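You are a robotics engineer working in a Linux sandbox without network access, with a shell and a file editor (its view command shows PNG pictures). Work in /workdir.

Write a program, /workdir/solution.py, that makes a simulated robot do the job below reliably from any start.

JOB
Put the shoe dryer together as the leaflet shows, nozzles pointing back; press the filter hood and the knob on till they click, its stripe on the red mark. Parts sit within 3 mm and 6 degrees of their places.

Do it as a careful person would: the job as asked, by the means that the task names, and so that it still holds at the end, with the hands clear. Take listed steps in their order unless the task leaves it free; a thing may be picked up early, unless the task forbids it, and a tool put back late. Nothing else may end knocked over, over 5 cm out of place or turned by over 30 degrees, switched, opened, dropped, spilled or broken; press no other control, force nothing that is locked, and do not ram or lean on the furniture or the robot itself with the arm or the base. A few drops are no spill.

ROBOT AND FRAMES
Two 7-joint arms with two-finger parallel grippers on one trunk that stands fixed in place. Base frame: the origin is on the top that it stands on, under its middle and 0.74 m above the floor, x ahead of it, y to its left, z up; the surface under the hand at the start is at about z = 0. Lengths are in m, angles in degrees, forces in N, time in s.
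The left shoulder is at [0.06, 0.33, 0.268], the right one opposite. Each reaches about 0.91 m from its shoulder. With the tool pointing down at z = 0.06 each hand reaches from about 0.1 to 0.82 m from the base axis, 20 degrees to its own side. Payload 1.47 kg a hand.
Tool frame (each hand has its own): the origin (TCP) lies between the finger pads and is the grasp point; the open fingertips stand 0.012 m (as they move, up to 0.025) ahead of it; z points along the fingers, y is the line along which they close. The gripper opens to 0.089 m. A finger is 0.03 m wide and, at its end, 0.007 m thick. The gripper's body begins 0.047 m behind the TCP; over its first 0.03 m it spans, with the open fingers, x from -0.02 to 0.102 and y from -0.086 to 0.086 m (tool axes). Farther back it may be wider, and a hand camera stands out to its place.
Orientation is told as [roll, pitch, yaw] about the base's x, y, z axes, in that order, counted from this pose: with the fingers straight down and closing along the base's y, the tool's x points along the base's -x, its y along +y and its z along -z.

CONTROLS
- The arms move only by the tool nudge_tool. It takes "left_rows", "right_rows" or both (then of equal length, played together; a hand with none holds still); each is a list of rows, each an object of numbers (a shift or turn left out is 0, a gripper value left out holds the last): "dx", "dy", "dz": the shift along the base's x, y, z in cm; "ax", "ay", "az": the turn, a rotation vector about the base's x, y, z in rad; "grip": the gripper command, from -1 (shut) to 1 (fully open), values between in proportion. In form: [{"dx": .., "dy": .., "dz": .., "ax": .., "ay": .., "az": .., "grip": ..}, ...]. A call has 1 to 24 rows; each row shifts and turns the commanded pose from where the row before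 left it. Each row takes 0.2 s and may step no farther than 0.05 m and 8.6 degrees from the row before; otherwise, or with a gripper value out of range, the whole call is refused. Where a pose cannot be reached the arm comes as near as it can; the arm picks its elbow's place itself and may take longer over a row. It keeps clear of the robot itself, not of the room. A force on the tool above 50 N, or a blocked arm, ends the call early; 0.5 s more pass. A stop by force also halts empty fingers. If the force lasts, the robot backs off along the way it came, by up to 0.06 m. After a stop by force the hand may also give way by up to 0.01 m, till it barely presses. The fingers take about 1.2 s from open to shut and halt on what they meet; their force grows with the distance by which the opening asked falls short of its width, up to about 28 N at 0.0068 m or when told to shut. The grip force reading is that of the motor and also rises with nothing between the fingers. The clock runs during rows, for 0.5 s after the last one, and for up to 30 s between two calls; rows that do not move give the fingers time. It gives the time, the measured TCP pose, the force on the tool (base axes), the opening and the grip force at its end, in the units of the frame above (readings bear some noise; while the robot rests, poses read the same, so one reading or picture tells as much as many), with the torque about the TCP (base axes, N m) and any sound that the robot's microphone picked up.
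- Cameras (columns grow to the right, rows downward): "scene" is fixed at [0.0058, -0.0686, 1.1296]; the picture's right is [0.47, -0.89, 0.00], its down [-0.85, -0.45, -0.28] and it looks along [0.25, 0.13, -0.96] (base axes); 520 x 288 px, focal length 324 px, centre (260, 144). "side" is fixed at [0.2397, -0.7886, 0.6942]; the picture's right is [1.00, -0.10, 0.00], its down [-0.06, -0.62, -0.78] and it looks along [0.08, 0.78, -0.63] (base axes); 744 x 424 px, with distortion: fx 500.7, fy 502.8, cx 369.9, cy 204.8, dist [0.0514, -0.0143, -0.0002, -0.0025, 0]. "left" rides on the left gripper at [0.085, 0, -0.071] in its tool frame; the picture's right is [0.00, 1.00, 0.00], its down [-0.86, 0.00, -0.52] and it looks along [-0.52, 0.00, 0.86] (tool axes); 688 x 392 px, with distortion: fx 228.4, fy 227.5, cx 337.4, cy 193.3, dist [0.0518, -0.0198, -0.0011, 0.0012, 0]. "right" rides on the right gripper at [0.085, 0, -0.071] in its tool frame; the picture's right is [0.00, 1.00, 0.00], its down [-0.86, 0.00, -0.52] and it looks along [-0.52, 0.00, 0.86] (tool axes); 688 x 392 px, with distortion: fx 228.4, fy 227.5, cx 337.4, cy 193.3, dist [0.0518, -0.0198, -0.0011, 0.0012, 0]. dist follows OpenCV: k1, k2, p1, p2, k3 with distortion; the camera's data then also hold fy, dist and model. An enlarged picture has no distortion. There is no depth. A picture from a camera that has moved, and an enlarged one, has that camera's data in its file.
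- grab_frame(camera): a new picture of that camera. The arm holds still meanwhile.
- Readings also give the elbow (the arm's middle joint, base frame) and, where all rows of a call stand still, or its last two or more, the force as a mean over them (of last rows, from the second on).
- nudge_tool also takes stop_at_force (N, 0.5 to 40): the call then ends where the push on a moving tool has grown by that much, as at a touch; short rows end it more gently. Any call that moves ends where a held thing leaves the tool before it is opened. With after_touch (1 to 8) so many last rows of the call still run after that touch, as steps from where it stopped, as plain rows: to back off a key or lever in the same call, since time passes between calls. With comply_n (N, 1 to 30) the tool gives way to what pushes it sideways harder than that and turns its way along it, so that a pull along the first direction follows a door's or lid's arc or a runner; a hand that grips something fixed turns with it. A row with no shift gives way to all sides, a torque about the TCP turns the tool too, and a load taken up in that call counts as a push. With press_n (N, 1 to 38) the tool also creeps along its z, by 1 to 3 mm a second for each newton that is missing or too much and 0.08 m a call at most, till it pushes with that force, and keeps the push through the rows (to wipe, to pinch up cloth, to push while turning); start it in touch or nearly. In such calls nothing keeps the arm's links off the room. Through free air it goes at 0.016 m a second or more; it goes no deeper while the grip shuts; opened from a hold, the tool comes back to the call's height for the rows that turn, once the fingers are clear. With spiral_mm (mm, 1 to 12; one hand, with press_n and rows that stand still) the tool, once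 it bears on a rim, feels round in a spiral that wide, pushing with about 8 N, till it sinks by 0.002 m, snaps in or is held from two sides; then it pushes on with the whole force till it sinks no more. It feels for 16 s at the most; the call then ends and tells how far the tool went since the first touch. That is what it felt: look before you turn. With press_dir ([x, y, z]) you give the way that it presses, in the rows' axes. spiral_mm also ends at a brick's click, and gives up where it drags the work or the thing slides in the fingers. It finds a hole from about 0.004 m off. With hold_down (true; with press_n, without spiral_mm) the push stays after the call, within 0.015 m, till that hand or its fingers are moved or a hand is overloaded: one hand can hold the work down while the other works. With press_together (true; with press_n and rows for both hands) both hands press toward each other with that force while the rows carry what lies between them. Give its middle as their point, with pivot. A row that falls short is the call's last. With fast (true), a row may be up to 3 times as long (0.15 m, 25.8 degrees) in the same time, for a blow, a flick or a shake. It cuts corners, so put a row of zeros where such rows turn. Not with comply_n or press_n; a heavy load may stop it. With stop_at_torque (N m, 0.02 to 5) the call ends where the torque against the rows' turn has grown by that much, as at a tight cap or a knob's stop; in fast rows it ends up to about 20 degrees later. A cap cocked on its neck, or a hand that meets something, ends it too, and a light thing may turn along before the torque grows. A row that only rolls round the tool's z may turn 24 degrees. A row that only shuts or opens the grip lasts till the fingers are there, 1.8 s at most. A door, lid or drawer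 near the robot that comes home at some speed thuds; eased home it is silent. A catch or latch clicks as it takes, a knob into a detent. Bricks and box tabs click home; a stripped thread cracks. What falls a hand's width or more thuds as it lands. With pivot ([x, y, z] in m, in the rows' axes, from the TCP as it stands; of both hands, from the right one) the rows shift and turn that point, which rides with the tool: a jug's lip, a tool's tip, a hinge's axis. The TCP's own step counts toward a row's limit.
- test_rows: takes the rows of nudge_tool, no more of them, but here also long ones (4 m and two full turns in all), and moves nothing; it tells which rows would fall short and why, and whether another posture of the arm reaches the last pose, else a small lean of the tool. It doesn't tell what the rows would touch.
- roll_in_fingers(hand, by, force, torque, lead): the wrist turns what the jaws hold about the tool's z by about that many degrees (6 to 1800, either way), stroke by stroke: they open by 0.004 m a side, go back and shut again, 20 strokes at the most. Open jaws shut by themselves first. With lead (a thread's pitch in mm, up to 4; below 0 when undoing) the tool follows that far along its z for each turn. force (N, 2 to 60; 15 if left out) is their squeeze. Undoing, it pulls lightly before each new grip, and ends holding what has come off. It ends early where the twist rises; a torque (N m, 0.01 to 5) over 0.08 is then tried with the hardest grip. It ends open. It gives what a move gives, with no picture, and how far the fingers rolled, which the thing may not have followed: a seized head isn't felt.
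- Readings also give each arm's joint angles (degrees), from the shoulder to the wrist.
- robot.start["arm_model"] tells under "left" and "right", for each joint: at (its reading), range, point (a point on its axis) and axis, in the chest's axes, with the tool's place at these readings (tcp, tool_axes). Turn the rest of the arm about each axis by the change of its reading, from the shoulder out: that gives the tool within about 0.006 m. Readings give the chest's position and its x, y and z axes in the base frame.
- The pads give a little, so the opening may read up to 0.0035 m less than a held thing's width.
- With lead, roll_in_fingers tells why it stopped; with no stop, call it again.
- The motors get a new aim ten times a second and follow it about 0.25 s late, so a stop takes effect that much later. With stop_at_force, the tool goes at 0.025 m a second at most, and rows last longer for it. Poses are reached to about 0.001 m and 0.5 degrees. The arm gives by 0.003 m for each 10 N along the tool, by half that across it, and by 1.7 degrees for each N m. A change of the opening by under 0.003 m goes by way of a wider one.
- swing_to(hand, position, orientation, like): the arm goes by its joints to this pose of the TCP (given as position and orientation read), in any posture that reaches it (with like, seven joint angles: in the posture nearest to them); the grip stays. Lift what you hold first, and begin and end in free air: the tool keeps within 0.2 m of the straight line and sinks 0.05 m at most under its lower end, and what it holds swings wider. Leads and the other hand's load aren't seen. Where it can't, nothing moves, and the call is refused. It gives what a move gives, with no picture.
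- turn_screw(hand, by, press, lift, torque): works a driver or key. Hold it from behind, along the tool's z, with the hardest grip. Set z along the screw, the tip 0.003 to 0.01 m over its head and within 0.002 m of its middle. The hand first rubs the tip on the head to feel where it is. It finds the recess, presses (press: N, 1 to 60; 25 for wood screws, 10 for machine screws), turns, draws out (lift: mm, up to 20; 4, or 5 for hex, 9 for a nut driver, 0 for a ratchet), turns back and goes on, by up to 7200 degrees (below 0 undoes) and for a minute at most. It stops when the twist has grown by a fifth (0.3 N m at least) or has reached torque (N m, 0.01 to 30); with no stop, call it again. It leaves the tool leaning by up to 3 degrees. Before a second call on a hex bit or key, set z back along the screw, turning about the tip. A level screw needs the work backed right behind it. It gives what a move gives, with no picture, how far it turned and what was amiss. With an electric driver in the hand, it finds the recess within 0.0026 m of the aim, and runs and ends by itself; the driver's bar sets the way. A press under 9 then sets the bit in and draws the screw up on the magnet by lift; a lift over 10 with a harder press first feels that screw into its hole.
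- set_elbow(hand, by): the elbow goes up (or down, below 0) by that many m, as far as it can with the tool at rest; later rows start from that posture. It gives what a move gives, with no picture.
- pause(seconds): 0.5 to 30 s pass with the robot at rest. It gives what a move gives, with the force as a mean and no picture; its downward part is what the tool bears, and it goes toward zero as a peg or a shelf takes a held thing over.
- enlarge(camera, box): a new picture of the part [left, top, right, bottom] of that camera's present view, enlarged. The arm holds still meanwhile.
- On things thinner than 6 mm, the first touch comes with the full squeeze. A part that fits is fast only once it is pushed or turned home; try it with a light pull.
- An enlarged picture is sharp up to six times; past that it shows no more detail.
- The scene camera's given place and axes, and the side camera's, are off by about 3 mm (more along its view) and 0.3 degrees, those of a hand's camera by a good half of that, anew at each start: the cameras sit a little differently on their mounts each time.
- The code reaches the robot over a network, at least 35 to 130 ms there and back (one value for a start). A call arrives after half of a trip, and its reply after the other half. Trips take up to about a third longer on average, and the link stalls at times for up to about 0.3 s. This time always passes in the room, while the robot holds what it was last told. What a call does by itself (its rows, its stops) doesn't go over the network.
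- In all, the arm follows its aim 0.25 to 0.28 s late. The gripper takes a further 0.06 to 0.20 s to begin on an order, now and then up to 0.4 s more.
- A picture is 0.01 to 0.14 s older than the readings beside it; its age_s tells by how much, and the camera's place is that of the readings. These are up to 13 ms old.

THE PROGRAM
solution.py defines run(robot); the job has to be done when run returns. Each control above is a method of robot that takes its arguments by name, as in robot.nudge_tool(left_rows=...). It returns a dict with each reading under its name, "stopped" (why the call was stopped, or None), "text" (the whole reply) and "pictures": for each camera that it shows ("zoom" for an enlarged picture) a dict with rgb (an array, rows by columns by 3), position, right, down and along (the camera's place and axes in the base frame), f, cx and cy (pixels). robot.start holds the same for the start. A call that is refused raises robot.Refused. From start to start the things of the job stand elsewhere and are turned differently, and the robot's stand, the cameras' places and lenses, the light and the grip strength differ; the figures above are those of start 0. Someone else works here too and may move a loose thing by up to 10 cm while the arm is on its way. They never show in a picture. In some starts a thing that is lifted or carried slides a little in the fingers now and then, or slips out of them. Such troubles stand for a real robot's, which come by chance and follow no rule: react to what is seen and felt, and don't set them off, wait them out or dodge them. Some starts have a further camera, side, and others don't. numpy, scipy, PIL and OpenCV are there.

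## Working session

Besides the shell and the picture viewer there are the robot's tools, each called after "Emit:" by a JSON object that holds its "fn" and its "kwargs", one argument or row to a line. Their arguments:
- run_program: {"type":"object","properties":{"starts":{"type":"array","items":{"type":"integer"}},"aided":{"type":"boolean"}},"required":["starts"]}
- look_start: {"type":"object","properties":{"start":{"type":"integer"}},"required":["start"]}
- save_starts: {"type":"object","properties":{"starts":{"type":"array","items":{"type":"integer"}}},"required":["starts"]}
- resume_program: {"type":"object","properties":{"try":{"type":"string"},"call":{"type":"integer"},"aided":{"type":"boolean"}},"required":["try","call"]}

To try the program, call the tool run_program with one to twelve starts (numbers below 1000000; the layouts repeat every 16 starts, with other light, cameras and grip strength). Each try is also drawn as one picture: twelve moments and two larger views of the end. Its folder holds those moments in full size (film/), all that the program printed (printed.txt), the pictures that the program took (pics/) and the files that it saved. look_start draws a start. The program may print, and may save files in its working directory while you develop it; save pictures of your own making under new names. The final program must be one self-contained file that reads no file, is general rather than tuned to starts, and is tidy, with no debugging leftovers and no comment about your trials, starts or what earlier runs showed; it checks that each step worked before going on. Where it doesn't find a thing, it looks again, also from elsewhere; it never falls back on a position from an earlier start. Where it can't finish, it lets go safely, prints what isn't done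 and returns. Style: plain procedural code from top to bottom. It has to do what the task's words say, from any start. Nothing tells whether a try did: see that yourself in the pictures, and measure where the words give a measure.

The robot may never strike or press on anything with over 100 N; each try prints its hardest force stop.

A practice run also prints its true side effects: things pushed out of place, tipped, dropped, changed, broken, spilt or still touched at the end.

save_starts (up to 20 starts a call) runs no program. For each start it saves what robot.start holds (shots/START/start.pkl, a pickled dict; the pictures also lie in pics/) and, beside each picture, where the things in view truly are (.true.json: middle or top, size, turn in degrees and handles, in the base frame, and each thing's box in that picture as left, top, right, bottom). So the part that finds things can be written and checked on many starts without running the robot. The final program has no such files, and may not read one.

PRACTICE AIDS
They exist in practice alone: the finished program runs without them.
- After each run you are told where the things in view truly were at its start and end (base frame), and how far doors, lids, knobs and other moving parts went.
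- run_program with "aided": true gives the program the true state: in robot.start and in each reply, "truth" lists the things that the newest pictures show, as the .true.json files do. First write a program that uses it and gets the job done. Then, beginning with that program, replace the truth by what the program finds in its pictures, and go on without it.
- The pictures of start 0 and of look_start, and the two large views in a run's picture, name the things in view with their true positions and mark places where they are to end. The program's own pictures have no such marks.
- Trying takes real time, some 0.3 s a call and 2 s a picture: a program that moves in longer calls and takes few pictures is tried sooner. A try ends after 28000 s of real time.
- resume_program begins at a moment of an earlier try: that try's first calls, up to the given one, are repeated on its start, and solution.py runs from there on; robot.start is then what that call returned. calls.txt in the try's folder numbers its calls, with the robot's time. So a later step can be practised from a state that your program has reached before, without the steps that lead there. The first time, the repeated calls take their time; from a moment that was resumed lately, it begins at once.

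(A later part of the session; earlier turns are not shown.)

```bash
cd /workdir; cat src/e_plan.py; cat src/dev_tools.py; cat build.sh
```

```text
# ---------------------------------------------------------------- planning

SLACK, WIDE_SLACK = 8, 16  # how much wider than a part the fingers open
RUN_UP = 40


def but(*left_out):
    return [thing for thing in S.things if not any(thing is other for other in left_out)]


def ground(things, margins=(2, 6, 14)):
    """Height maps of these things, the wall and the robot's stand, widened by each margin, and one for the forearm."""
    heights, stand = height_map(things), height_map(fixtures())
    heights[:, int(S.wall - MAP_CORNER[0]) // 2:] = 2000
    return [widened(np.maximum(heights, stand), margin) for margin in margins] + [np.maximum(widened(heights, 60), S.clutter)]


def depth_in(heights, points):
    """How deep the deepest of these points lies under a height map."""
    column, row = ((points[:, :2] - MAP_CORNER) / 2).round().astype(int).clip(0, MAP_SIZE // 2 - 1).T
    return (heights[row, column] - points[:, 2]).max()


def clear_of(boxes, margin, kind, T):
    """Whether these boxes of the hand keep clear of a part, with the tool at pose T in the part's frame."""
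    body = moved(inv(T), kind.points)
    return not any(((body > np.subtract(low, margin)) & (body < np.add(high, margin))).all(1).any() for low, high in boxes)


def grasps(kind):
    """The ways to hold a standing part: the tool's pose in the part's frame, the width, and how poor the hold is."""
    found = []
    for closing, width, y, tips, cost in kind.grips:
        points = hand_points(width + 5, min(width + SLACK, FULL_OPENING))
        for yaw, lean in product((closing, closing + 180), (0, -10, 10, -20, 20, -30, 30, -45, 45)):
            R = pointing_down(yaw, lean)
            height = tips + 10 * np.cos(np.radians(lean)) + 15 * abs(np.sin(np.radians(lean)))
            T = pose((0, y, height) + (10 - tips_ahead(width)) * R[:, 2], R)
            if clear_of(HAND_BOXES, 3, kind, T):
                blind = kind is NOZZLE and R[1, 0] > 0
                found.append(SimpleNamespace(pose=T, width=width, points=points, run_up=0, cost=cost + 1.5 * blind))
                found[-1].lean = lean  #dev
    return found


def fallen_grasps(kind):
    """The ways to hold a fallen part, from all around its waists. The hand comes and goes along its fingers."""
    found = []
    for closing, width, y, z in kind.waists:
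        points = hand_points(width, min(width + SLACK, FULL_OPENING))
        points = np.r_[points + (0, 0, 2), points - (0, 0, RUN_UP)]
        for yaw, lean, short in product((closing, closing + 180), range(-180, 180, 15), (0, 5, 10, 15, 21)):
            R = pointing_down(yaw, lean)
            T = pose((0, y, z) + (10 - short - tips_ahead(width)) * R[:, 2], R)
            if clear_of(HAND_BOXES, 3, kind, T) and clear_of(finger_boxes(width + 4, width + SLACK), 0, kind, T):
                found.append(SimpleNamespace(pose=T, width=width, points=points, run_up=RUN_UP, cost=(short / 6) ** 2))
                found[-1].lean = (yaw, lean, short)  #dev
    return found


def crowding(points, maps):
    """The cost of how near these points of the hand come to other things."""
    touching, close, near = (depth_in(heights, points) > 0 for heights in maps[:3])
    return np.inf if touching else 4 * close + near + np.clip(depth_in(S.clutter, points), 0, 40)


def strain(hand, T, maps):
    """The cost of how hard a pose is for the arm, and of going straight up from there."""
    total = 0
    for at in (T, raised(T, 120)):
        q, cost = postures(hand, at)
        if not len(q):
            return np.inf
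        elbow, wrist, _ = arm_at(hand, q[0])
        forearm = np.linspace(wrist, (wrist + elbow) / 2, 4) - (0, 0, 60)
        own, other = (norm((moved(at, (0, 0, -0.6 * WRIST[2])) - shoulder(hand) * (1, side, 1))[:2]) for side in (1, -1))
        total += cost[0] + (max(0, 215 - own) / 18) ** 2 + (max(0, 290 - other) / 25) ** 2
        total += max(0, depth_in(maps[-1], forearm))
    failures = sum(arm == hand and norm(apart(at, T)[0]) < 150 and norm(apart(at, T)[1]) < 8 for arm, at in S.failed)
    return total / 2 + max(0, -T[1, 3] * SIDE[hand] - 100) / 60 + 12 * failures


def effort(hand, grasp, at, maps):
    """The cost of holding a part by this grasp while the part is at this pose."""
    T = at @ grasp.pose
    tilt = np.degrees(np.arccos(np.clip(-T[2, 2], -1, 1)))
    if tilt > 66 or abs(T[2, 1]) > 0.6:
        return np.inf
    cost = grasp.cost / 2 + tilt / 20 + (tilt / 35) ** 2 + 20 * T[2, 1] ** 2 + crowding(moved(T, grasp.points), maps)
    return cost + strain(hand, T, maps) if np.isfinite(cost) else cost


def room_around(thing):
    """A 2 mm map of the distance to the nearest thing other than this one."""
    taken = np.maximum(ground(but(thing), (0,))[0], widened(S.clutter, 20)) > 0
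    return 2 * cv2.distanceTransform(np.uint8(~taken), cv2.DIST_L2, 5)


def free_spots(thing, shunned=None):
    """A roomy spot on the table for each hand, and one for both, well away from the robot and a shunned thing."""
    places, room = map_places(2), room_around(thing)
    for spot in [*map(shoulder, SIDE), np.zeros(3)] + ([middle_of(shunned)] if shunned else []):
        room = np.minimum(room, norm(places - spot[:2], axis=2) - 150)
    scores = [np.minimum(room, 130) - (norm(places - (380, y), axis=2) / 50) ** 2 for y in (-280, 0, 280)]
    return [places.reshape(-1, 2)[score.argmax()] for score in scores]


def best_moves(thing, holds, targets, totals, final):
    """The cheapest moves by a table of costs, with a row for each target and a column for each hold."""
    return [SimpleNamespace(thing=thing, hand=holds[j][0], grasp=holds[j][1], to=targets[i], final=final, cost=totals[i, j])
            for i, j in zip(*np.unravel_index(totals.argsort(None)[:40], totals.shape)) if totals[i, j] < 60]


def moves(thing, spots=()):
    """The moves that take a standing part to its place, or else to one of these spots, where it can be held anew."""
    maps, kind = ground(but(thing)), thing.kind
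    holds = [(hand, grasp) for grasp in grasps(kind) for hand in SIDE]
    goals = [S.base.pose @ place @ level(0, 0, 0, yaw) for place in next(places for other, places in open_steps() if other is kind)
             for yaw in range(0, 360, max(kind.symmetry, 90))]
    start, *ends = np.array([[effort(*hold, at, maps) for hold in holds] for at in [thing.pose] + goals])
    if not spots:
        return best_moves(thing, holds, goals, start + ends, True)
    stops = [level(*spot, 0, yaw) for spot in spots for yaw in range(0, 360, 45)]
    costs = np.array([[effort(*hold, at, maps) for hold in holds] for at in stops])
    return best_moves(thing, holds, stops, start + costs + (costs + np.min(ends, 0)).min(1, keepdims=True) + 8, False)


def righting_moves(thing):
    """The moves that set a fallen part down on a free spot, as nearly upright as the hand can turn it."""
    maps, kind, spots = ground(but(thing)), thing.kind, free_spots(thing)
    holds = [(hand, grasp) for grasp in fallen_grasps(kind) for hand in SIDE]
    start = np.array([effort(*hold, thing.pose, maps) for hold in holds])
    found = []
    for tip, spin in sorted(kind.rests, key=lambda rest: abs(rest[0])):
        if min((move.cost for move in found), default=np.inf) < 20 + S.detour * abs(tip) / 90:
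            break
        rest = resting(kind, tip, spin)
        turning = [j for j in start.argsort() if start[j] < 40 and (rest @ holds[j][1].pose)[2, 2] < -0.4
                   and abs((rest @ holds[j][1].pose)[2, 1]) < 0.1
                   and moved(rest @ holds[j][1].pose, holds[j][1].points)[:, 2].min() > 0][:24]
        stops = [level(*spot, 0, yaw) @ rest for spot in spots for yaw in range(0, 360, 30)]
        costs = np.array([[start[j] + effort(*holds[j], at, maps) for j in turning] for at in stops])
        for move in best_moves(thing, [holds[j] for j in turning], stops, costs, False):
            move.cost += S.detour * abs(tip) / 90
            found.append(move)
    return found


def clearing_moves(thing, ways):
    """The moves that set aside a standing part which hems this one in. ways gives the moves that take this one."""
    found, everything = [], S.things
    for other in but(thing, S.base):
        if other.place is None and not has_fallen(other) and norm(middle_of(other) - middle_of(thing)) < 200:
            S.things = but(other)
            then = min((move.cost for move in ways(thing)), default=np.inf)
            S.things = everything
            for move in moves(other, free_spots(other, thing)) if then < 45 else ():
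                move.cost += then
                found.append(move)
    return found


def route(hand, T, lowest):
    """The height and the stops of a way to a pose, no higher than it takes to keep the hand and its load clear."""
    ends, load, here = postures(hand, T)[0], load_of(hand), tool(hand)
    points = np.r_[hand_points(opening(hand), opening(hand))[::3], box_points(((-55, -55, -330), (55, 55, -250)), 30)]
    if load:
        points = np.r_[points, moved(load.held, load.kind.points[::5])]
    heights = np.maximum(ground(but(load), (24,))[0], S.clutter).clip(0 if load else 140) + (42 if load else 30)
    routes = []
    for height in range(int(lowest), max(int(lowest), TRAVEL_HEIGHT) + 40, 25) if len(ends) else ():
        first, last = (raised(end, max(0, height - end[2, 3])) for end in (here, T))
        q_first, q_last = nearest_posture(hand, first, joints(hand)), nearest_posture(hand, last, ends[0])
        if q_first is None or q_last is None:
            continue
        halfway = pose((first[:3, 3] + last[:3, 3]) / 2 - (50, 0, 0), arm_at(hand, (q_first + q_last) / 2)[2][:3, :3])
        q_half = nearest_posture(hand, halfway, (q_first + q_last) / 2)
        for stops in ([(last, q_last)], [(halfway, q_half), (last, q_last)])[:1 if q_half is None else 2]:
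            path = [q_first] + [q for _, q in stops]
            way = [arm_at(hand, q)[2] for a, b in zip(path, path[1:])
                   for q in np.linspace(a, b, int(abs(b - a).max() / 4) + 3)[1:-1]]
            depths = [depth_in(heights, moved(at, points)) for at in way]
            sag = max(0, min(first[2, 3], last[2, 3]) - 45 - min(at[2, 3] for at in way))  # swing_to refuses more
            routes.append((np.clip(depths, 0, 100).sum() + 3 * sag + height / 50 + 2 * len(stops), height, stops))
        if routes[-1][0] < height / 50 + 4.1:
            break
    for cost, height, stops in sorted(routes, key=lambda way: way[0])[:1]: log('  travel', hand, 'h', height, 'stops', len(stops), 'hit %.0f' % (cost - height / 50 - 2 * len(stops)), stops[-1][1].round())  #dev
    return min(routes, key=lambda way: way[0], default=(0, 0, []))[1:]


def travel(hand, T):
    """Go up, over and down to a pose; where the arm finds no way, try a higher one. Tells whether it got there."""
    lowest = min(tool(hand)[2, 3], T[2, 3])
    for _ in range(3):
        height, stops = route(hand, T, lowest)
        if stops and rise(hand, height) and all(swing(hand, at, q) for at, q in stops):
            arrived = stops[-1][0][2, 3] < T[2, 3] + 1 or glide(hand, T, touch=8)
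            return arrived and norm(apart(tool(hand), T)[0]) < 8
        lowest = min(max(height, lowest) + 120, TRAVEL_HEIGHT)
    return False


def load_of(hand):
    return next((thing for thing in S.things if thing.hand == hand), None)


def park(hand):
    if norm(apart(tool(hand), parking(hand))[0]) > 10 and not travel(hand, parking(hand)):
        rise(hand, TRAVEL_HEIGHT)
        swing(hand, parking(hand))


def other_hand(hand):
    return "left" if hand == "right" else "right"


import pickle, time, warnings
warnings.filterwarnings('ignore', 'Gimbal')
np.set_printoptions(precision=1, suppress=True, linewidth=220)
DEV = SimpleNamespace(shots=[], calls=0, tag='', notes=[], truth=None, file=None, first=None)
def log(*a):
    if not hasattr(S, 'robot'): return
    if DEV.file is None: DEV.file = open('log.txt', 'w', buffering=1)
    a = [round(float(v), 2) if isinstance(v, (float, np.floating)) else v for v in a]
    print('[%d %.0fs]' % (DEV.calls, S.readings['t']), *a, file=DEV.file)
def dev_call(name, arguments, reply):
    DEV.calls += 1
    if reply.get('truth'):
        DEV.truth = reply['truth']; DEV.notes.append((DEV.calls, DEV.tag, DEV.truth))
    extra = [l for l in reply['text'].split('\n') if not any(l.startswith(k) for k in ('t:', 'left_', 'right_', 'chest', 'head', 'left joints', 'right joints', 'stops so far'))]
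    text = ' | '.join(extra).replace("the force on the tool changed by as much as was asked; the commanded pose now lies on the row's line, as far along as the tool got", 'touch')
    if name not in ('enlarge', 'test_rows') and (extra or reply['stopped']): log('  ', name, text[:260])
def dev_shot(shot):
    shot.tag = DEV.tag; shot.call = DEV.calls; shot.index = len(DEV.shots); shot.truth = DEV.truth
    keep = {k: v for k, v in vars(shot).items() if k not in ('smooth', 'fingers', 'rgb')}
    keep['jpg'] = cv2.imencode('.jpg', shot.rgb[..., ::-1], [cv2.IMWRITE_JPEG_QUALITY, 97, cv2.IMWRITE_JPEG_SAMPLING_FACTOR, cv2.IMWRITE_JPEG_SAMPLING_FACTOR_444])[1]
    keep['things'] = [dict(kind=t.kind.name, pose=t.pose, place=t.place, held=getattr(t, "held", None), hand=t.hand) for t in getattr(S, 'things', [])]
    DEV.shots.append(keep)
def dev_save():
    pickle.dump(dict(shots=DEV.shots, notes=DEV.notes, truth=S.robot.start.get('truth'), mount=getattr(S, 'mount', None), wall=getattr(S, 'wall', None),
                     clutter=S.clutter.astype(np.int16) if hasattr(S, 'clutter') else None), open('shots.pkl', 'wb'))
def show(T):
    return np.r_[T[:3, 3], Rotation.from_matrix(T[:3, :3]).as_euler('xyz', degrees=True)].round(2)
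NAMES = {'base': 'shoe dryer base', 'short tube': 'short air tube', 'long tube': 'long air tube', 'nozzle': 'shoe nozzle', 'filter': 'air filter', 'cartridge': 'scent cartridge', 'filter hood': 'filter hood', 'knob': 'timer knob'}
def dev_error(thing, T=None):
    if not DEV.truth: return ''
    T = thing.pose if T is None else T
    pts = moved(T, thing.kind.corners); m = moved(T, thing.kind.middle)
    ts = [t for t in (DEV.truth['things'] if isinstance(DEV.truth, dict) else DEV.truth) if t['name'] == NAMES[thing.kind.name]]
    if not ts: return 'E?'
    t = min(ts, key=lambda t: norm(1000 * np.array(t['centre']) - m)); sym = thing.kind.symmetry
    return 'E(%d %d %d|%d%s)' % (*(m - 1000 * np.array(t['centre'])).round(), round((show(T)[5] - t['yaw'] + sym / 2) % sym - sym / 2), ' tilt%d' % t['tilt'] if t['tilt'] else '')
def dev_state(hand, T):
    d, w = apart(T, tool(hand))
    return 'off', d.round(1), 'F', S.readings[hand + '_contact_force'], S.readings[hand + '_torque'], round(opening(hand), 1)
def dev_sag(hand, q):
    P = np.array([arm_at(hand, x)[2][:3, 3] for x in np.linspace(joints(hand), q, 20)]); d = P[-1] - P[0]
    t = ((P - P[0]) @ d / (d @ d + 1e-9)).clip(0, 1)
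    return 'sag %d dev %d' % (min(P[0, 2], P[-1, 2]) - P[:, 2].min(), norm(P - P[0] - t[:, None] * d, axis=1).max())
def dev_final():
    if S.robot.start.get('truth') is None or not hasattr(S, 'base'): return
    command('grab_frame', camera='scene')

SLIP = 0.0
def dev_slip(thing):
    """open the fingers on the way to the base"""
    if not hasattr(DEV, 'rng'): DEV.rng = np.random.default_rng(int(S.robot.start['pictures']['scene']['rgb'].sum())); DEV.slips = 0
    p = SLIP * (1 if thing.kind in (NOZZLE, LONG_TUBE, SHORT_TUBE, CARTRIDGE) else 0.7)
    if DEV.rng.random() > p or DEV.slips >= 6: return
    DEV.slips += 1; hand = thing.hand
    to = (S.base.pose[:3, 3] - thing.pose[:3, 3]) * (1, 1, 0)
    d = unit(to) * 3.0; n = int(np.clip(norm(to) * DEV.rng.uniform(0.0, 0.75) / 30, 1, 8))
    T = tool(hand); pts = np.r_[hand_points(opening(hand), opening(hand) + 20)[::3], moved(thing.held, thing.kind.points[::5])]
    hm = np.maximum(ground(but(thing), (24,))[0], S.clutter)
    up = max(max(depth_in(hm, moved(T, pts) + d * 10 * i) for i in range(n + 3)) + 35, DEV.rng.uniform(40, 90))
    if up > 200: return
    glide(hand, raised(T, up)); row = dict(dx=float(d[0]), dy=float(d[1]))
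    command('nudge_tool', **{hand + '_rows': [row] * (n - 1) + [dict(row, grip=float(min(1, 2 * (opening(hand) + 20) / FULL_OPENING - 1)))] + [row] * 1})
    rise(hand, tool(hand)[2, 3] + 30); set_opening(hand, 0); log('INJECTED SLIP', thing.kind.name, up, n); still_held(thing)
dev_run = run
def run(robot):
    try:
        dev_run(robot); dev_final()
    finally:
        dev_save()
#!/bin/bash
# usage: build.sh file...   (dev build)
cd /workdir/src; cat "$@" dev_tools.py > ../solution.py; cd ..; python -c "import time;t=time.time();import solution;print('ok',round(time.time()-t,2))"
```

```bash
cd /workdir; sed -n 1,320p src/f_job.py
```

```text
# ---------------------------------------------------------------- the survey

PARTS = [(NOZZLE, 4), (LONG_TUBE, 2), (SHORT_TUBE, 2), (HOOD, 1), (FILTER, 1), (CARTRIDGE, 1), (KNOB, 1)]


def wide_shots(views):
    """Pictures from camera places (x, y, z, yaw, pitch) that are given for the left hand and mirrored for the right."""
    shots = []
    for hand in SIDE:
        set_opening(hand, FULL_OPENING)
        for x, y, z, yaw, pitch in views:
            R = pointing_down(yaw * SIDE[hand], pitch)
            if travel(hand, pose((x, y * SIDE[hand], z) - R @ S.mount[hand][:3, 3], R)):
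                shots.append(sort_colours(take_shot(hand), True))
        park(hand)
    return shots


def close_shots(spot, radius):
    """A wide and an enlarged picture of a spot from each of three sides."""
    maps, points = ground(S.things, (20, 30, 50)), hand_points(FULL_OPENING, FULL_OPENING)
    near = spot + box_points((np.full(3, -20), np.full(3, 20)), 25)
    wide, enlarged = [], []
    for side in (180, 60, 300):
        views = []
        for hand, yaw, pitch, distance in product(SIDE, (-40, 0, 40), (-12, 5, 20), (260, 340, 420)):
            view = SimpleNamespace(hand=hand, tool=viewpoint(hand, spot, distance, side + yaw, pitch))
            blocked = np.any([hidden(thing.kind.pieces, thing.pose, view, near, 0) for thing in S.things + fixtures()], 0)
            views.append((crowding(moved(view.tool, points), maps) + strain(hand, view.tool, maps) + 15 * blocked.mean()
                          + distance / 40 + abs(yaw) / 30 + pitch / 15, view))
        cost, view = min(views, key=lambda item: item[0])
        log('  view', view.hand, cost)  #dev
        if cost < 30:
            park(other_hand(view.hand))
            set_opening(view.hand, FULL_OPENING)
            if travel(view.hand, view.tool):
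                wide.append(sort_colours(take_shot(view.hand), False))
                enlarged.append(take_shot(view.hand, spot + radius * np.r_[np.eye(3), -np.eye(3)]))
    return wide, enlarged


def middle_of(thing):
    return moved(thing.pose, thing.kind.middle)


def best_shots(shots, kind, T):
    return sorted(shots, key=lambda shot: -seen_edges(shot, kind, T, S.things).count / norm(eye(shot)[:3, 3] - T[:3, 3]) ** 2)[:4]


def loose(kind, T):
    return SimpleNamespace(kind=kind, pose=T, place=None, hand=None, clicked=False)


def open_cells(things):
    """The cells of a 4 mm map that lie on the table and aren't taken by these things."""
    return (ground(things, (2,))[0][::2, ::2] == 0) & (map_places(4)[..., 0] > NEAR_EDGE)


def search(shots, kind, count, poses, riders=()):
    """Add up to so many things of a kind that stand near these poses. riders are parts that are set into it."""
    found = []
    for T in poses:
        best = best_shots(shots, kind, T)
        T = fit_standing(best, kind, T, S.things, 12)
        others = S.things + [loose(rider.kind, T @ rider.place) for rider in riders]
        found.append((likeness(best, kind, T, others)[0], loose(kind, T)))
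    taken = []  #dev
    for score, thing in sorted(found, key=lambda item: -item[0]):
        if all(norm(middle_of(thing) - middle_of(other)) > 25 for other in S.things):
            taken.append(round(float(score), 2))  #dev
            if count and score > (0.22 if kind is BASE else 0.38):
                S.things.append(thing)
                count -= 1
                taken.append(dev_error(thing))  #dev
    log('search', kind.name, taken[:11])  #dev


def fallen_poses(wide, sharp, kind, count, floors):
    """Poses in which a part may lie, any way up, with their scores. floors are heights, each with its map cells."""
    found = []
    for (tip, spin), (floor, cells) in product(kind.rests, floors):
        if spin < kind.symmetry and cells.any():
            for T in guesses(wide, kind, raised(resting(kind, tip, spin), floor), count, cells):
                middle, shots = pose(moved(T, kind.middle)), best_shots(sharp, kind, T)
                for at in (T, middle @ level(0, 0, 0, 180) @ inv(middle) @ T):
                    at = fit(shots, kind, at, S.things, (12, 6), (30, 30, 3, 2, 2, 30), middle)
                    at = fit(shots, kind, at, S.things, (10, 5, 3), LYING, middle)
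                    found.append((likeness(shots, kind, at, S.things)[0] - 0.04 * (tip == 180), at))
    return sorted(found, key=lambda item: -item[0])


def inspect(kind, T):
    """Look from close by at where a part may be. If it is there, any way up, add it and tell so."""
    DEV.tag = 'inspect ' + kind.name  #dev
    spot, floor = moved(T, kind.middle), moved(T, kind.corners)[:, 2].min()
    wide, sharp = close_shots(spot, norm(np.ptp(kind.corners, axis=0)) / 2 + 25)
    if not wide:
        return False
    near = norm(map_places(4) - spot[:2], axis=2) < 60
    T = fit(sharp, kind, T, S.things, (10, 5, 3), LYING, pose(spot))
    poses = fallen_poses(wide, sharp, kind, 2, [(0, near)] + [(floor, near)] * int(floor > 10))
    score, T = max(poses + [(likeness(sharp, kind, T, S.things)[0] - 0.04, T)], key=lambda item: item[0])
    log('inspect', kind.name, spot, len(wide), score, [(round(float(s), 2), int(np.degrees(np.arccos(T[2, 2].clip(-1, 1))))) for s, T in poses[:5]])  #dev
    if score < 0.45:
        return False
    thing = loose(kind, fit(sharp, kind, T, S.things, (3, 2, 1.5), LYING))
    (x, y, z), yaw = thing.pose[:3, 3], np.degrees(np.arctan2(thing.pose[1, 0], thing.pose[0, 0]))
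    if thing.pose[2, 2] > 0.98 and z < 5:
        thing.pose = fit_standing(sharp, kind, level(x, y, 0, yaw), S.things, 6)
    for place in [place for other, places in STEPS if other is kind and kind not in CLICKING for place in places]:
        if in_place(kind, thing.pose, S.base.pose @ place):
            thing.place = place
    S.things.append(thing)
    log('  found', show(thing.pose), dev_error(thing))  #dev
    return True


def in_place(kind, T, goal):
    shift = (T - goal)[:3, 3]
    yaw = np.degrees(np.arctan2(*(inv(goal) @ T)[1::-1, 0]))
    twisted = kind is not CARTRIDGE and abs((yaw + kind.symmetry / 2) % kind.symmetry - kind.symmetry / 2) > 5
    return norm(shift[:2]) < 3.5 and abs(shift[2]) < 2.5 and T[2, 2] > 0.996 and not twisted


def seek(shots, kind, count, hints):
    """Inspect the likeliest spots on the table and on the base until so many parts of a kind have turned up."""
    deck, cells, spots = height_map([S.base])[::2, ::2] > 0, open_cells(but(S.base)), []
    poses = fallen_poses(shots, shots, kind, count + 4, [(0, cells & ~deck), (DECK + 10, cells & deck)])
    for T in hints + [T for score, T in poses if score > 0.2]:
        spot = moved(T, kind.middle)
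        if count and len(spots) < 4 and all(norm(spot - other) > 45 for other in spots):
            spots.append(spot)
            count -= inspect(kind, T)


def has_fallen(thing):
    return thing.place is None and (thing.pose[2, 2] < 0.999 or thing.pose[2, 3] > 1)


def missing():
    counts = [(kind, count - sum(thing.kind is kind for thing in S.things)) for kind, count in PARTS]
    return [(kind, count) for kind, count in counts if count]


def survey():
    """Find the base, the loose parts and the room that other things take.

    At first all parts stand upright. Later, one that has left its spot may lie any way up and is inspected.
    """
    DEV.tag = 'survey'  #dev
    shots = wide_shots([(330, 440, 550, 180, 28), (280, 450, 540, 90, 20), (360, 150, 550, 180, 28), (150, 80, 500, 240, 25)])
    need(shots, "the hands can't get over the table")
    S.wall = far_edge(shots)
    shots += wide_shots([(S.wall - 170, 380, 500, 180, 10), (S.wall - 170, 80, 500, 180, 10)])
    known, S.things = S.things, []
    placed = [thing for thing in known if thing.place is not None]
    search(shots, BASE, 1, [thing.pose for thing in known[:1]] + guesses(shots, BASE, np.eye(4), 3, open_cells([])), placed)
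    if not S.things:
        S.things = known
        raise Trouble("the base is not to be seen")
    S.base = S.things[0]
    S.things += placed
    move_base(S.base.pose)
    for views in ([], [(220, 560, 430, 120, 10), (430, 480, 430, 220, 10), (S.wall - 220, 230, 450, 140, 0), (260, 170, 430, 150, 10)]):
        if views and missing():
            log('MISSING', [(k.name, c) for k, c in missing()])  #dev
            shots += wide_shots(views)
        for kind, count in missing():
            poses = [thing.pose for thing in known if thing.kind is kind and thing.place is None and not has_fallen(thing)]
            search(shots, kind, count, poses if known else guesses(shots, kind, np.eye(4), count + 10, open_cells(S.things)))
        S.clutter = clutter_map(shots, S.things)
        for kind, count in missing() if known or views else []:
            seek(shots, kind, count, [thing.pose for thing in known if thing.kind is kind and has_fallen(thing)])
            S.clutter = clutter_map(shots, S.things)
    log('wall', S.wall, 'found', len(S.things))  #dev
    return shots


def move_base(T):
    S.base.pose = T
    for thing in S.things:
        if thing.place is not None:
            thing.pose = T @ thing.place


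def calibrate(hand, survey_shots):
    """Look at the base from several sides to learn where it is and how this hand's camera sits."""
    DEV.tag = 'calibrate'  #dev
    shots = [shot for shot in survey_shots if shot.hand == hand]
    for yaw, pitch, distance in ((180, 25, 360), (100, 0, 320), (260, 0, 320), (180, -10, 300)):
        T = viewpoint(hand, middle_of(S.base), distance, yaw, pitch)
        if strain(hand, T, ground(S.things)) < 6 and travel(hand, T):
            shots.append(take_shot(hand, surroundings(S.base.pose, BASE, 5)))
    park(hand)
    move_base(fit(shots, BASE, S.base.pose, but(S.base), (8, 4, 2.5, 1.5, 1.5), calibrate=True))
    log('calibrated', hand, len(shots), show(inv(DEV.mount[hand]) @ S.mount[hand]).tolist(), dev_error(S.base), [round(float(likeness([s], BASE, S.base.pose, but(S.base))[0]), 2) for s in shots])  #dev


# ---------------------------------------------------------------- handling one part

def top_of(thing):
    return moved(thing.pose, thing.kind.corners)[:, 2].max()


def go_to(hand, T):
    if not travel(hand, T):
        S.failed.append((hand, T))
        raise Trouble(f"the {hand} hand didn't get to where it should")


def still_held(thing):
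    thing.pose = tool(thing.hand) @ thing.held
    if opening(thing.hand) < 8:
        S.things = but(thing)
        raise Trouble(f"the {thing.kind.name} slipped from the fingers")


def pick(move):
    """Look at a part from close by and take it. Tells whether it lay as planned; if not, it's left there."""
    thing, hand, grasp, kind = move.thing, move.hand, move.grasp, move.thing.kind
    DEV.tag = 'pick ' + kind.name  #dev
    maps, planned, back = ground(but(thing)), thing.pose @ grasp.pose, level(0, 0, -grasp.run_up)
    wide = min(grasp.width + WIDE_SLACK, FULL_OPENING)
    roomy = crowding(moved(planned, hand_points(grasp.width + 5, wide)), maps) < crowding(moved(planned, grasp.points), maps) + 2
    above = max(top_of(thing) + 45 - (planned @ back)[2, 3], 20)
    set_opening(hand, wide if roomy else grasp.width + SLACK)
    go_to(hand, raised(planned @ back, above))
    shots = [take_shot(hand, surroundings(thing.pose, kind, 25))]
    if has_fallen(thing):
        seen = fit(shots, kind, thing.pose, but(thing), (4, 2, 1.5), (1, 1, 0, 0, 0, 1))
    else:
        seen = fit_standing(shots, kind, thing.pose, but(thing), 8)
    log('look', show(seen @ inv(thing.pose))[5], (seen - thing.pose)[:2, 3], *likeness(shots, kind, seen, but(thing)), 'roomy', roomy, dev_error(thing, seen))  #dev
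    if likeness(shots, kind, seen, but(thing))[0] < 0.3:
        S.failed.append((hand, planned))
        raise Trouble(f"the {kind.name} is not where it was seen")
    thing.pose, T = seen, seen @ grasp.pose
    if norm(apart(planned, T)[0]) > 12 or norm(apart(planned, T)[1]) > 20:
        return False
    way = [T @ back] * (grasp.run_up > 0) + [T @ level(0, 0, -8) if grasp.run_up else raised(T, 8), T]
    if not (glide(hand, raised(T @ back, above - 15)) and all(glide(hand, at, touch=6) for at in way)
            and norm(apart(tool(hand), T)[0]) < 3):
        log('blocked', *apart(T, tool(hand)))  #dev
        S.failed.append((hand, T))
        glide(hand, T @ back)
        raise Trouble(f"the way to the {kind.name} is blocked")
    set_opening(hand, 0)
    shots = [take_shot(hand, surroundings(thing.pose, kind, 10))]
    thing.pose = fit(shots, kind, thing.pose, but(thing), (3, 1.5, 1), (1, 1, 0, 0, 0, 1))
    log('closed', opening(hand), S.readings[hand + '_grip_force'], show(inv(seen) @ thing.pose), likeness(shots, kind, thing.pose, but(thing))[0], dev_error(thing))  #dev
    thing.hand, thing.grasp, thing.held = hand, grasp, inv(tool(hand)) @ thing.pose
    if abs(opening(hand) - grasp.width) > 5:
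        let_go(thing)
        S.things = but(thing)
        S.failed.append((hand, T))
        raise Trouble(f"the fingers missed the {kind.name}")
    glide(hand, raised(tool(hand), 25))
    still_held(thing)
    return True


def between_pads(hand):
    """A frame in the middle of the grip whose y is the closing direction and whose z points down."""
    T = tool(hand)
    across = unit(np.cross(T[:3, 1], (0, 0, -1)))
    return pose(moved(T, (0, 0, 12)), np.c_[across, T[:3, 1], np.cross(across, T[:3, 1])])


def measure_held(thing):
    """See how a part sits in the fingers: it may have slid or tipped between the pads."""
    hand, kind = thing.hand, thing.kind
    still_held(thing)
    shots, others, pads = [take_shot(hand, surroundings(thing.pose, kind, 14))], but(thing), between_pads(hand)
    options = [(likeness(shots, kind, thing.pose, others)[0], thing.pose)]
    drops = np.arange(0, max(top_of(thing) - pads[2, 3] + 14, 10), 4)
    caution = 1.8 if thing.grasp.run_up else 1  # a part held any way up shows fewer edges that tell
    for tips, freedom, doubt in (((0,), (0.4, 0, 4, 0, 0.6, 0), 0.05), ((0, -9, 9, -18, 18), (2, 0.3, 3, 0, 5, 1), 0.11)):
        for drop, tip in product(drops, tips):
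            T = pads @ twist((0, 0, drop, 0, tip, 0)) @ inv(pads) @ thing.pose
            T = fit(shots, kind, T, others, (5, 2.5, 1.5, 1), freedom, pads)
            options.append((likeness(shots, kind, T, others)[0] - caution * doubt - (drop + abs(tip)) / 500, T))
    old = thing.pose  #dev
    thing.pose = max(options, key=lambda option: option[0])[1]
    thing.held = inv(tool(hand)) @ thing.pose
    log('held', options[0][0], max(o[0] for o in options[1:1 + len(drops)]), max(o[0] for o in options[1 + len(drops):]), 'SLID' if old is not thing.pose else '', show(inv(pads) @ thing.pose @ inv(old) @ pads) if old is not thing.pose else '', opening(hand), dev_error(thing))  #dev


def gap_above(thing, goal):
    still_held(thing)
    return thing.pose[2, 3] - goal[2, 3]


def lower(thing, goal, entry):
    """Let a held part down into its place until it bears. Tells how far above the place that is."""
    hand, T = thing.hand, goal @ inv(thing.held)
    if glide(hand, raised(T, entry + 12), touch=6) and glide(hand, raised(T, entry + 4), touch=6):
        if glide(hand, raised(T, max(entry - 5, 2)), 2, touch=6):
            glide(hand, raised(T, -6), 2, touch=5)
    log('  lowered', *dev_state(hand, T))  #dev
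    return gap_above(thing, goal)


def let_go(thing):
    hand, thing.hand = thing.hand, None
    set_opening(hand, min(max(opening(hand), thing.grasp.width) + SLACK, FULL_OPENING))
    log('  open', S.readings[hand + '_contact_force'])  #dev
    if thing.grasp.run_up:
        glide(hand, tool(hand) @ level(0, 0, -thing.grasp.run_up), 10)
    need(rise(hand, top_of(thing) + 50), "the hand can't get clear")


def set_down(thing, to):
    """Put a held part on the table. One that had fallen is inspected again, as it may settle or topple."""
    DEV.tag = 'set down ' + thing.kind.name  #dev
    go_to(thing.hand, raised(to @ inv(thing.held), 40))
    measure_held(thing)
    lower(thing, to, 0)
    let_go(thing)
    thing.pose = to
    if thing.grasp.run_up:
```

```bash
cd /workdir; sed -n 320,620p src/f_job.py
```

```text
    if thing.grasp.run_up:
        S.things = but(thing)
        need(inspect(thing.kind, to), f"the {thing.kind.name} didn't stay where it was put")


def find_base(hand, around):
    shots = [take_shot(hand), take_shot(hand, around)]
    seen = fit(shots, BASE, S.base.pose, but(S.base), (5, 2.5, 1.5, 1))
    log('base', show(inv(S.base.pose) @ seen)[[0, 1, 5]], *likeness(shots, BASE, seen, but(S.base)), dev_error(S.base, seen))  #dev
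    score, count = likeness(shots, BASE, seen, but(S.base))
    if count > 150:
        parts = [likeness(shots, thing.kind, thing.pose, but(thing))[0] for thing in S.things if thing.place is not None]
        need(score > 0.2 or max(parts, default=0) > 0.5, "the base is not where it was")
    if count > 150 and score > 0.2:
        move_base(seen)
    return shots


def seat_for(thing, place, shots):
    """Where a part has to go. A nozzle follows its tube, which has some play in its socket."""
    goal = S.base.pose @ place
    if thing.kind is NOZZLE:
        tube = min(but(thing, S.base), key=lambda other: norm((other.pose[:3, 3] - goal[:3, 3])[:2]))
        seen = fit(shots, tube.kind, tube.pose, but(tube), (4, 2, 1.5, 1), (1.5, 1.5, 0, 0, 0, 3))
        log('tube', show(inv(tube.pose) @ seen)[[0, 1, 5]], *likeness(shots, tube.kind, seen, but(tube)))  #dev
        goal = seen @ inv(tube.pose) @ goal
    return goal


def insert(thing, place):
    """Carry a held part to its place on the base, set it in and let go."""
    hand, kind = thing.hand, thing.kind
    DEV.tag = 'insert ' + kind.name  #dev
    go_to(hand, raised(S.base.pose @ place @ inv(thing.held), kind.entry + 35))
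    for attempt in range(4):
        measure_held(thing)
        goal = seat_for(thing, place, find_base(hand, surroundings(S.base.pose @ place, kind, 25)))
        S.clicked = False
        gap = lower(thing, goal, kind.entry)
        if gap > 2.5 and kind.entry + 3 > gap and not S.clicked:
            glide(hand, raised(goal @ inv(thing.held), -6), 1, touch=12)
            gap = gap_above(thing, goal)
            log('  pushed', *dev_state(hand, goal @ inv(thing.held)))  #dev
        if attempt and abs(gap - kind.entry) < 4:
            command("nudge_tool", **{hand + "_rows": [{"dz": 0}] * 8}, press_n=10, press_dir=[0, 0, -1], spiral_mm=4)
            log('  spiral', *dev_state(hand, goal @ inv(thing.held)))  #dev
        if kind in CLICKING and not S.clicked and gap < 6:
            glide(hand, raised(goal @ inv(thing.held), -4), 1, touch=10)
            log('  clicked', S.clicked, *dev_state(hand, goal @ inv(thing.held)))  #dev
        measure_held(thing)
        log('  seat', *apart(goal, thing.pose), S.clicked)  #dev
        if S.clicked or in_place(kind, thing.pose, goal):
            thing.place, thing.pose = place, goal
            let_go(thing)
            thing.clicked = S.clicked
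            return
        need(glide(hand, raised(tool(hand), kind.entry + 25 - gap_above(thing, goal))), f"the {kind.name} is stuck")
    S.failed.append((hand, goal @ inv(thing.held)))
    raise Trouble(f"the {kind.name} doesn't go into its place")


def hover_over(thing, leans):
    """Bring the shut fingertips of the handier arm over a part's top. Gives that hand and its pose at the touch."""
    maps, top = ground(but(thing)), np.r_[middle_of(thing)[:2], top_of(thing)]
    poke = SimpleNamespace(pose=level(0, 0, -tips_ahead(0)), points=hand_points(0, 0), cost=0)
    options = [(hand, pose(top, pointing_down(yaw, lean))) for hand in SIDE for yaw in range(0, 360, 30) for lean in leans]
    costs = np.array([effort(hand, poke, at, maps) for hand, at in options])
    for index in costs.argsort()[:(costs < 40).sum()]:
        hand, T = options[index][0], options[index][1] @ poke.pose
        park(other_hand(hand))
        if in_reach(hand, T):
            set_opening(hand, 0)
            go_to(hand, raised(T, 30))
            return hand, T
    raise Trouble(f"there is no way to the top of the {thing.kind.name}")


def press_home(thing):
    """Press on a part's top until it clicks. Gives the hand that did so."""
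    DEV.tag = 'press ' + thing.kind.name  #dev
    hand, T = hover_over(thing, (0,))
    S.clicked = False
    for force in (20, 36):
        if not S.clicked and glide(hand, raised(T, 10), touch=6):
            glide(hand, raised(T, -16), 1.5, touch=force)
            log('  top press', force, S.clicked, *dev_state(hand, T))  #dev
    rise(hand, T[2, 3] + 40)
    thing.clicked = S.clicked
    set_opening(hand, FULL_OPENING)
    return hand


def drag_free(thing):
    """Draw a fallen part that the fingers can't get around toward open ground, and inspect it there."""
    DEV.tag = 'drag ' + thing.kind.name  #dev
    hand, T = hover_over(thing, (0, -20, 20, -40, 40))
    maps, room, body = ground(but(thing)), room_around(thing), moved(thing.pose, thing.kind.corners)

    def tightness(shift):
        at_hand = max(crowding(moved(T, hand_points(0, 0)) + share * shift, maps) for share in (0.3, 0.6, 1))
        return at_hand + sum(depth_in(-room, (body + share * shift) * (1, 1, 0)) for share in (0.2, 0.5, 1))

    shift = min(turn("z", np.arange(0, 360, 15)) @ (60, 0, 0), key=tightness)
    log('  drag', hand, shift, show(T))  #dev
    if not glide(hand, raised(T, -25), 2, touch=3):
        rows = rows_between(T, pose(shift) @ T, 4)
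        command("nudge_tool", **{hand + "_rows": rows}, press_n=4, press_dir=[0, 0, -1])
    rise(hand, T[2, 3] + 40)
    S.things = but(thing)
    need(inspect(thing.kind, pose(shift) @ thing.pose), f"the {thing.kind.name} didn't follow the fingers")


def check(thing, shots):
    """Make sure by eye that a part sits in its place."""
    DEV.tag = 'check ' + thing.kind.name  #dev
    seen = fit(shots, thing.kind, thing.pose, but(thing), (5, 2.5, 1.5, 1), (3, 3, 1.5, 1.5, 1.5, 6))
    score = likeness(shots, thing.kind, seen, but(thing))[0]
    log('check', show(inv(thing.pose) @ seen), score, thing.kind.name, likeness(shots, thing.kind, seen, but(thing))[1], dev_error(thing))  #dev
    if not thing.clicked and (score < 0.2 or not in_place(thing.kind, seen, thing.pose)):
        thing.place = None
        raise Trouble(f"the {thing.kind.name} doesn't sit in its place")


# ---------------------------------------------------------------- the job

CLICKING = (HOOD, KNOB)
INNER, OUTER = SOCKETS[1:3], SOCKETS[::3]
STEPS = [(FILTER, [level(*TRAY, DECK)]), (HOOD, [level(*TRAY, DECK)]), (CARTRIDGE, [level(*WELL, DECK)]),
         (KNOB, [level(*DIAL, DECK)]), (LONG_TUBE, [level(*at, DECK) for at in INNER]),
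         (SHORT_TUBE, [level(*at, DECK) for at in OUTER]),
         (NOZZLE, [level(*at, DECK + SHORT_TUBE.shoulder) for at in OUTER]),
         (NOZZLE, [level(*at, DECK + LONG_TUBE.shoulder) for at in INNER])]


def open_steps():
    """The leaflet's steps that are still to do, each with its empty places."""
    steps = [(kind, [place for place in places if not any(
        thing.kind is kind and thing.place is not None and norm(apart(thing.place, place)[0]) < 1 for thing in S.things)])
        for kind, places in STEPS]
    return [(kind, places) for kind, places in steps if places]


def awkwardness(kind, T):
    """How hard it would be to take a part from this pose once the dryer has grown up to that kind of part."""
    last = max(index for index, (other, _) in enumerate(STEPS) if other is kind)
    maps = ground([S.base] + [loose(other, S.base.pose @ place) for other, places in STEPS[:last + 1] for place in places])
    return min(effort(hand, grasp, T, maps) for grasp in grasps(kind) for hand in SIDE)


def first_in_reach(options):
    """The first of these moves that the robot says it can make."""
    verdicts = {}
    for move in options:
        ends = {(move.hand, id(move.grasp), id(at)): at @ move.grasp.pose for at in (move.thing.pose, move.to)}
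        for key, T in ends.items():
            if key not in verdicts and all(verdicts.get(other, True) for other in ends):
                park(other_hand(move.hand))
                verdicts[key] = in_reach(move.hand, T)
                if not verdicts[key]: log('  out of reach', move.hand, move.cost, move.grasp.lean, T[:3, 3])  #dev
        if all(verdicts.get(key) for key in ends):
            return move
    return None


def cheapest(options, limit=np.inf):
    return first_in_reach(sorted((move for move in options if move.cost < limit), key=lambda move: move.cost))


def choose_move(kind):
    """The next move toward setting in a kind of part, or None. The most awkward part with an easy way goes first."""
    things = [thing for thing in but(S.base) if thing.place is None]
    ranks = sorted(((awkwardness(thing.kind, thing.pose), thing) for thing in things), key=lambda item: -item[0])
    for thing in [thing for rank, thing in ranks if rank > 25]:  # the growing dryer would hem it in
        log('  hemmed in', thing.kind.name, thing.pose[:2, 3])  #dev
        aside = (move for move in moves(thing, free_spots(thing)) if awkwardness(thing.kind, move.to) < 15)
        if move := thing.kind is kind and cheapest(moves(thing), 30) or first_in_reach(aside):
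            return move
    things = [thing for _, thing in ranks if thing.kind is kind]
    options = [move for thing in things for move in moves(thing)]
    if move := first_in_reach([move for move in options if move.cost < 14]):
        return move
    for thing in things:
        options += moves(thing, free_spots(thing)) + clearing_moves(thing, moves)
    return cheapest(options)


def carry_out(move):
    thing = move.thing
    log('====', thing.kind.name, move.hand, 'cost', move.cost, 'lean', move.grasp.lean, 'width', move.grasp.width, 'final', move.final, thing.pose[:2, 3], '' if move.final else show(move.to))  #dev
    if not pick(move):
        return
    if not move.final:
        return set_down(thing, move.to)
    dev_slip(thing)  #dev
    insert(thing, inv(S.base.pose) @ move.to)
    hand = press_home(thing) if thing.kind in CLICKING and not thing.clicked else move.hand
    check(thing, find_base(hand, surroundings(thing.pose, thing.kind, 25))[1:])


def stand_up(thing):
    """Bring a part that has fallen or is hemmed in a step nearer to standing on a free spot."""
    options = righting_moves(thing)
    if move := cheapest(options, 35) or cheapest(options + clearing_moves(thing, righting_moves), 60 + S.detour):
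        S.detour = 30 if move.to[2, 2] > 0.99 else S.detour + 10
        carry_out(move)
    else:
        log('NO WAY to right', thing.kind.name, show(thing.pose))  #dev
        drag_free(thing)


def advance(kind):
    """Bring a part of this kind a step nearer to its place."""
    thing = next((thing for thing in S.things if thing.kind is kind and thing.place is None), None)
    need(thing, f"no loose {kind.name} is to be seen")
    if move := choose_move(kind):
        carry_out(move)
    else:
        stand_up(thing)


def clear_hands():
    """Put what the hands hold on a free spot, and take them out of the way."""
    for hand in SIDE:
        if thing := load_of(hand):
            still_held(thing)
            park(other_hand(hand))
            grasp = SimpleNamespace(pose=inv(thing.held), points=thing.grasp.points, cost=0)
            maps = ground(but(thing))
            spots = [level(*spot, 0, yaw) @ resting(thing.kind, *rest) for spot in free_spots(thing)
                     for yaw in range(0, 360, 30) for rest in thing.kind.rests]
            set_down(thing, min(spots, key=lambda at: effort(hand, grasp, at, maps) + 30 * (at[2, 2] < 0.99)))
    for hand in SIDE:
        rise(hand, 300)
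        park(hand)


def let_down():
    """Where the hands find no way to a free spot, let what they hold straight down until it bears."""
    for thing in filter(None, map(load_of, SIDE)):
        glide(thing.hand, raised(tool(thing.hand), -tool(thing.hand)[2, 3]), touch=5)
        let_go(thing)
    clear_hands()


def assemble():
    """Take a fresh look at the table, do the steps that are left, and look the whole dryer over."""
    clear_hands()
    shots = survey()
    while S.uncalibrated:
        calibrate(S.uncalibrated.pop(0), shots)
    for _ in range(30):
        if fallen := next(filter(has_fallen, S.things), None):
            stand_up(fallen)
        elif open_steps():
            advance(open_steps()[0][0])
    need(not open_steps(), "the parts don't get to their places")
    DEV.tag = 'last look'  #dev
    shots = close_shots(moved(S.base.pose, (0, 20, 130)), 190)[1]
    move_base(fit(shots, BASE, S.base.pose, but(S.base), (5, 2.5, 1.5, 1)))
    for thing in but(S.base):
        if likeness(shots, thing.kind, thing.pose, but(thing))[1] > 150:
            check(thing, shots)


def works(action):
    try:
        action()
    except (Trouble, S.robot.Refused) as trouble:
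        print("Trouble:", trouble)
        log('TROUBLE', trouble)  #dev
        return False
    return True


def run(robot):
    S.robot, S.readings = robot, robot.start
    S.mount = {hand: inv(tool(hand)) @ camera_pose(robot.start["pictures"][hand]) for hand in SIDE}
    DEV.mount = dict(S.mount)  #dev
    S.things, S.failed, S.tint, S.clicked, S.uncalibrated = [], [], {}, False, list(SIDE)
    S.detour = 30  # the cost of laying a fallen part down again, which grows each time
    S.wall, S.clutter = 560, np.full(map_shape(2), TALLEST, np.float32)
    for hand in SIDE:
        rise(hand, TRAVEL_HEIGHT)
    for hand in list(SIDE) + ["left"]:
        if norm(apart(tool(hand), parking(hand))[0]) > 10:
            swing(hand, parking(hand))
    setbacks = []  # how many parts sat in their places at each setback
    while not works(assemble):
        setbacks.append(sum(thing.place is not None for thing in S.things))
        if setbacks.count(setbacks[-1]) > 6:
            break
    if not any(works(clear_hands) for _ in range(3)):
        works(let_down)
    for kind, places in open_steps():
        print(f"Not done: {len(places)} x {kind.name}")
```

```bash
cd /workdir; ls runs | tail -12; grep -n "insert\|seat\|lowered\|pushed\|held\|tube \|TROUBLE\|====" runs/020_start12/log.txt | cut -c1-220 | sed -n 40,110p
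```

```text
016_start27
017_start12
017_start13
018_start12
019_start12
019_start13
019_start14
020_start12
020_start13
020_start15
020_start27
020_start8
138:[303 538s] check [-1.   0.3 -0.3 -0.   0.7  0.1] 0.79 short tube 273 E(1 -1 -1|1)
140:[309 545s] ==== short tube left cost 0.52 lean 0 width 48 final True [464.3 500.6] 
145:[327 582s] held 0.75 0.68 0.62   48.0 E(0 -1 0|0)
148:[333 592s]   lowered off [ 0.8 -0.3 -0.1] F [0.0, 0.4, 0.7] [-0.02, 0.02, 0.0] 48.0
149:[334 592s] held 0.75 0.71 0.68   48.0 E(1 0 -1|0)
150:[334 592s]   seat [ 0.9 -0.3 -0.1] [-0.  -0.1  0.1] False
153:[338 596s] check [-0.1 -0.1  0.2  0.1 -0.6 -0.2] 0.86 short tube 273 E(0 0 -1|0)
154:[340 596s] ==== nozzle left cost 9.36 lean -20 width 40 final True [186.8 305.6] 
159:[357 630s] held 0.4 0.36 0.29   41.6 E(0 0 0|0 tilt1)
161:[359 630s] tube [-0.7  0.3  0.2] 0.74 456
163:[363 640s]   lowered off [0.5 0.  0.2] F [-1.0, 0.1, 0.8] [0.01, 0.01, 0.02] 41.6
164:[364 640s] held 0.37 0.35 0.28   41.6 E(-1 0 -1|0 tilt1)
165:[364 640s]   seat [0.5 0.1 0.2] [ 0.1  0.1 -0. ] False
169:[370 645s] ==== nozzle left cost 0.02 lean 0 width 40 final True [348.7 304.5] 
174:[387 684s] held 0.68 0.63 0.57   40.2 E(0 0 0|-1)
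176:[389 684s] tube [-0.6  0.8  0.2] 0.91 308
178:[393 694s]   lowered off [0.2 0.1 0. ] F [0.2, 0.2, 0.9] [0.01, -0.01, 0.02] 40.2
179:[394 694s] held 0.74 0.68 0.62   40.2 E(0 1 -1|0 tilt1)
180:[394 694s]   seat [ 0.6 -0.1  0. ] [-0.3 -0.4  0.3] False
184:[400 700s] ==== nozzle left cost 0.81 lean 0 width 40 final True [ 358.1 -144.1] 
189:[416 727s] held 0.42 0.51 0.51 SLID [-0.6 -0.  -4.6  0.  -0.2 -0. ] 39.9 E(-1 -2 2|0 tilt3)
191:[418 727s] tube [0.2 0.9 0.1] 0.82 476
193:[422 737s]   lowered off [0.8 0.4 3. ] F [0.5, 0.1, 2.2] [0.05, 0.0, -0.03] 39.9
195:[423 740s]   pushed off [ 0.7 -0.   2.8] F [0.2, 1.3, 1.2] [0.03, 0.0, -0.01] 39.9
196:[424 740s] held 0.59 0.55 0.56   39.9 E(-1 -2 2|0 tilt3)
197:[424 740s]   seat [0.9 0.2 2.8] [ 0.2 -0.3  0.1] False
198:[426 744s] held 0.58 0.53 0.54   39.9 E(0 -2 2|0 tilt3)
200:[428 744s] tube [ 0.3  0.5 -0.2] 0.82 428
202:[432 753s]   lowered off [ 0.2 -0.2  2.7] F [-1.0, 0.0, 0.5] [0.01, 0.03, 0.03] 39.9
204:[433 756s]   pushed off [0.2 0.1 2.5] F [-1.1, 0.3, 1.3] [0.0, 0.0, -0.03] 39.9
205:[434 756s] held 0.57 0.53 0.55   39.9 E(0 -2 2|-1 tilt3)
206:[434 756s]   seat [0.4 0.3 2.5] [ 0.2 -0.3  0.1] False
207:[436 759s] held 0.59 0.56 0.55   39.9 E(0 -2 2|-1 tilt3)
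209:[438 759s] tube [0.3 0.3 0.1] 0.8 416
211:[442 769s]   lowered off [0.3 0.3 2.6] F [0.1, 0.4, 0.2] [0.01, -0.01, 0.03] 39.9
213:[443 771s]   pushed off [-0.1  0.1  2.6] F [-0.6, 0.4, 1.0] [0.0, -0.02, 0.02] 39.9
214:[444 771s] held 0.61 0.56 0.58   39.9 E(-1 -2 2|-1 tilt3)
215:[444 771s]   seat [0.2 0.2 2.6] [ 0.1 -0.3 -0.2] False
216:[446 775s] held 0.59 0.54 0.54   39.9 E(0 -2 3|-1 tilt3)
218:[448 775s] tube [0.2 0.4 0.1] 0.81 428
220:[452 785s]   lowered off [ 0.1 -0.1  2.5] F [0.0, 0.4, 1.9] [0.03, 0.02, 0.01] 39.9
222:[453 788s]   pushed off [ 0.9 -0.5  2.8] F [0.0, -0.8, 1.8] [0.03, 0.02, -0.01] 39.9
223:[454 788s] held 0.6 0.55 0.57   39.9 E(0 -2 2|0 tilt3)
224:[454 788s]   seat [ 1.1 -0.4  2.8] [ 0.1 -0.2  0.2] False
225:[455 791s] TROUBLE the nozzle doesn't go into its place
227:[460 808s] held 0.3 0.37 0.4 SLID [-3.6 -0.1 -1.3 -0.   5.6 -0.2] 38.7 E(0 1 0|0 tilt7)
229:[464 817s]   lowered off [ 0.3 -0.3  0.8] F [0.0, -1.0, 1.5] [-0.04, 0.02, 0.0] 38.7
251:[521 903s] ==== nozzle right cost 0.85 lean 0 width 40 final True [ 319.5 -263. ] 
254:[526 918s] TROUBLE the nozzle is not where it was seen
283:[598 1039s] ==== nozzle right cost 7.6 lean (90, -30, 0) width 40 final False [ 294.7 -167.1] [ 388.8 -234.     0.     0.     0.    90. ]
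288:[616 1076s] held 0.79 0.71 0.6   39.6 E(0 0 0|0)
290:[620 1084s]   lowered off [0.5 1.  0.7] F [-0.5, 0.6, -0.8] [0.0, 0.02, 0.04] 39.6
300:[642 1111s] ==== nozzle right cost 0.77 lean 0 width 40 final True [ 389.5 -233. ] 
305:[659 1149s] held 0.62 0.6 0.54   39.9 E(0 1 -1|0)
307:[661 1149s] tube [0.1 0.3 0.6] 0.85 466
309:[665 1159s]   lowered off [ 0.2  0.5 -0.6] F [0.5, -0.4, 0.0] [0.02, -0.01, 0.03] 39.9
310:[666 1159s] held 0.63 0.61 0.55   39.9 E(0 1 -1|0)
311:[666 1159s]   seat [ 0.2  0.6 -0.6] [0.1 0.1 0. ] False
316:[674 1171s] ==== nozzle left cost 3.27 lean -10 width 40 final True [386.8 337.2] 
321:[692 1204s] held 0.8 0.75 0.69   40.0 E(0 0 -1|0)
323:[694 1204s] tube [-0.1 -0.9  0.2] 0.81 500
325:[698 1214s]   lowered off [ 0.1 -0.3  0.1] F [-0.5, 0.2, 1.1] [0.01, 0.03, -0.02] 40.0
326:[699 1214s] held 0.79 0.74 0.67   40.0 E(1 1 -1|0)
327:[699 1214s]   seat [ 0.  -0.3  0.1] [ 0.   0.1 -0.4] False
339:[723 1251s] check [ 0.4 -1.1 -0.  -0.3  0.  -1.7] 0.65 long tube 217 E(-1 1 -1|1)
340:[723 1251s] check [-0.7 -0.5  0.  -0.1  0.1 -0.3] 0.77 long tube 298 E(0 0 -1|0)
```

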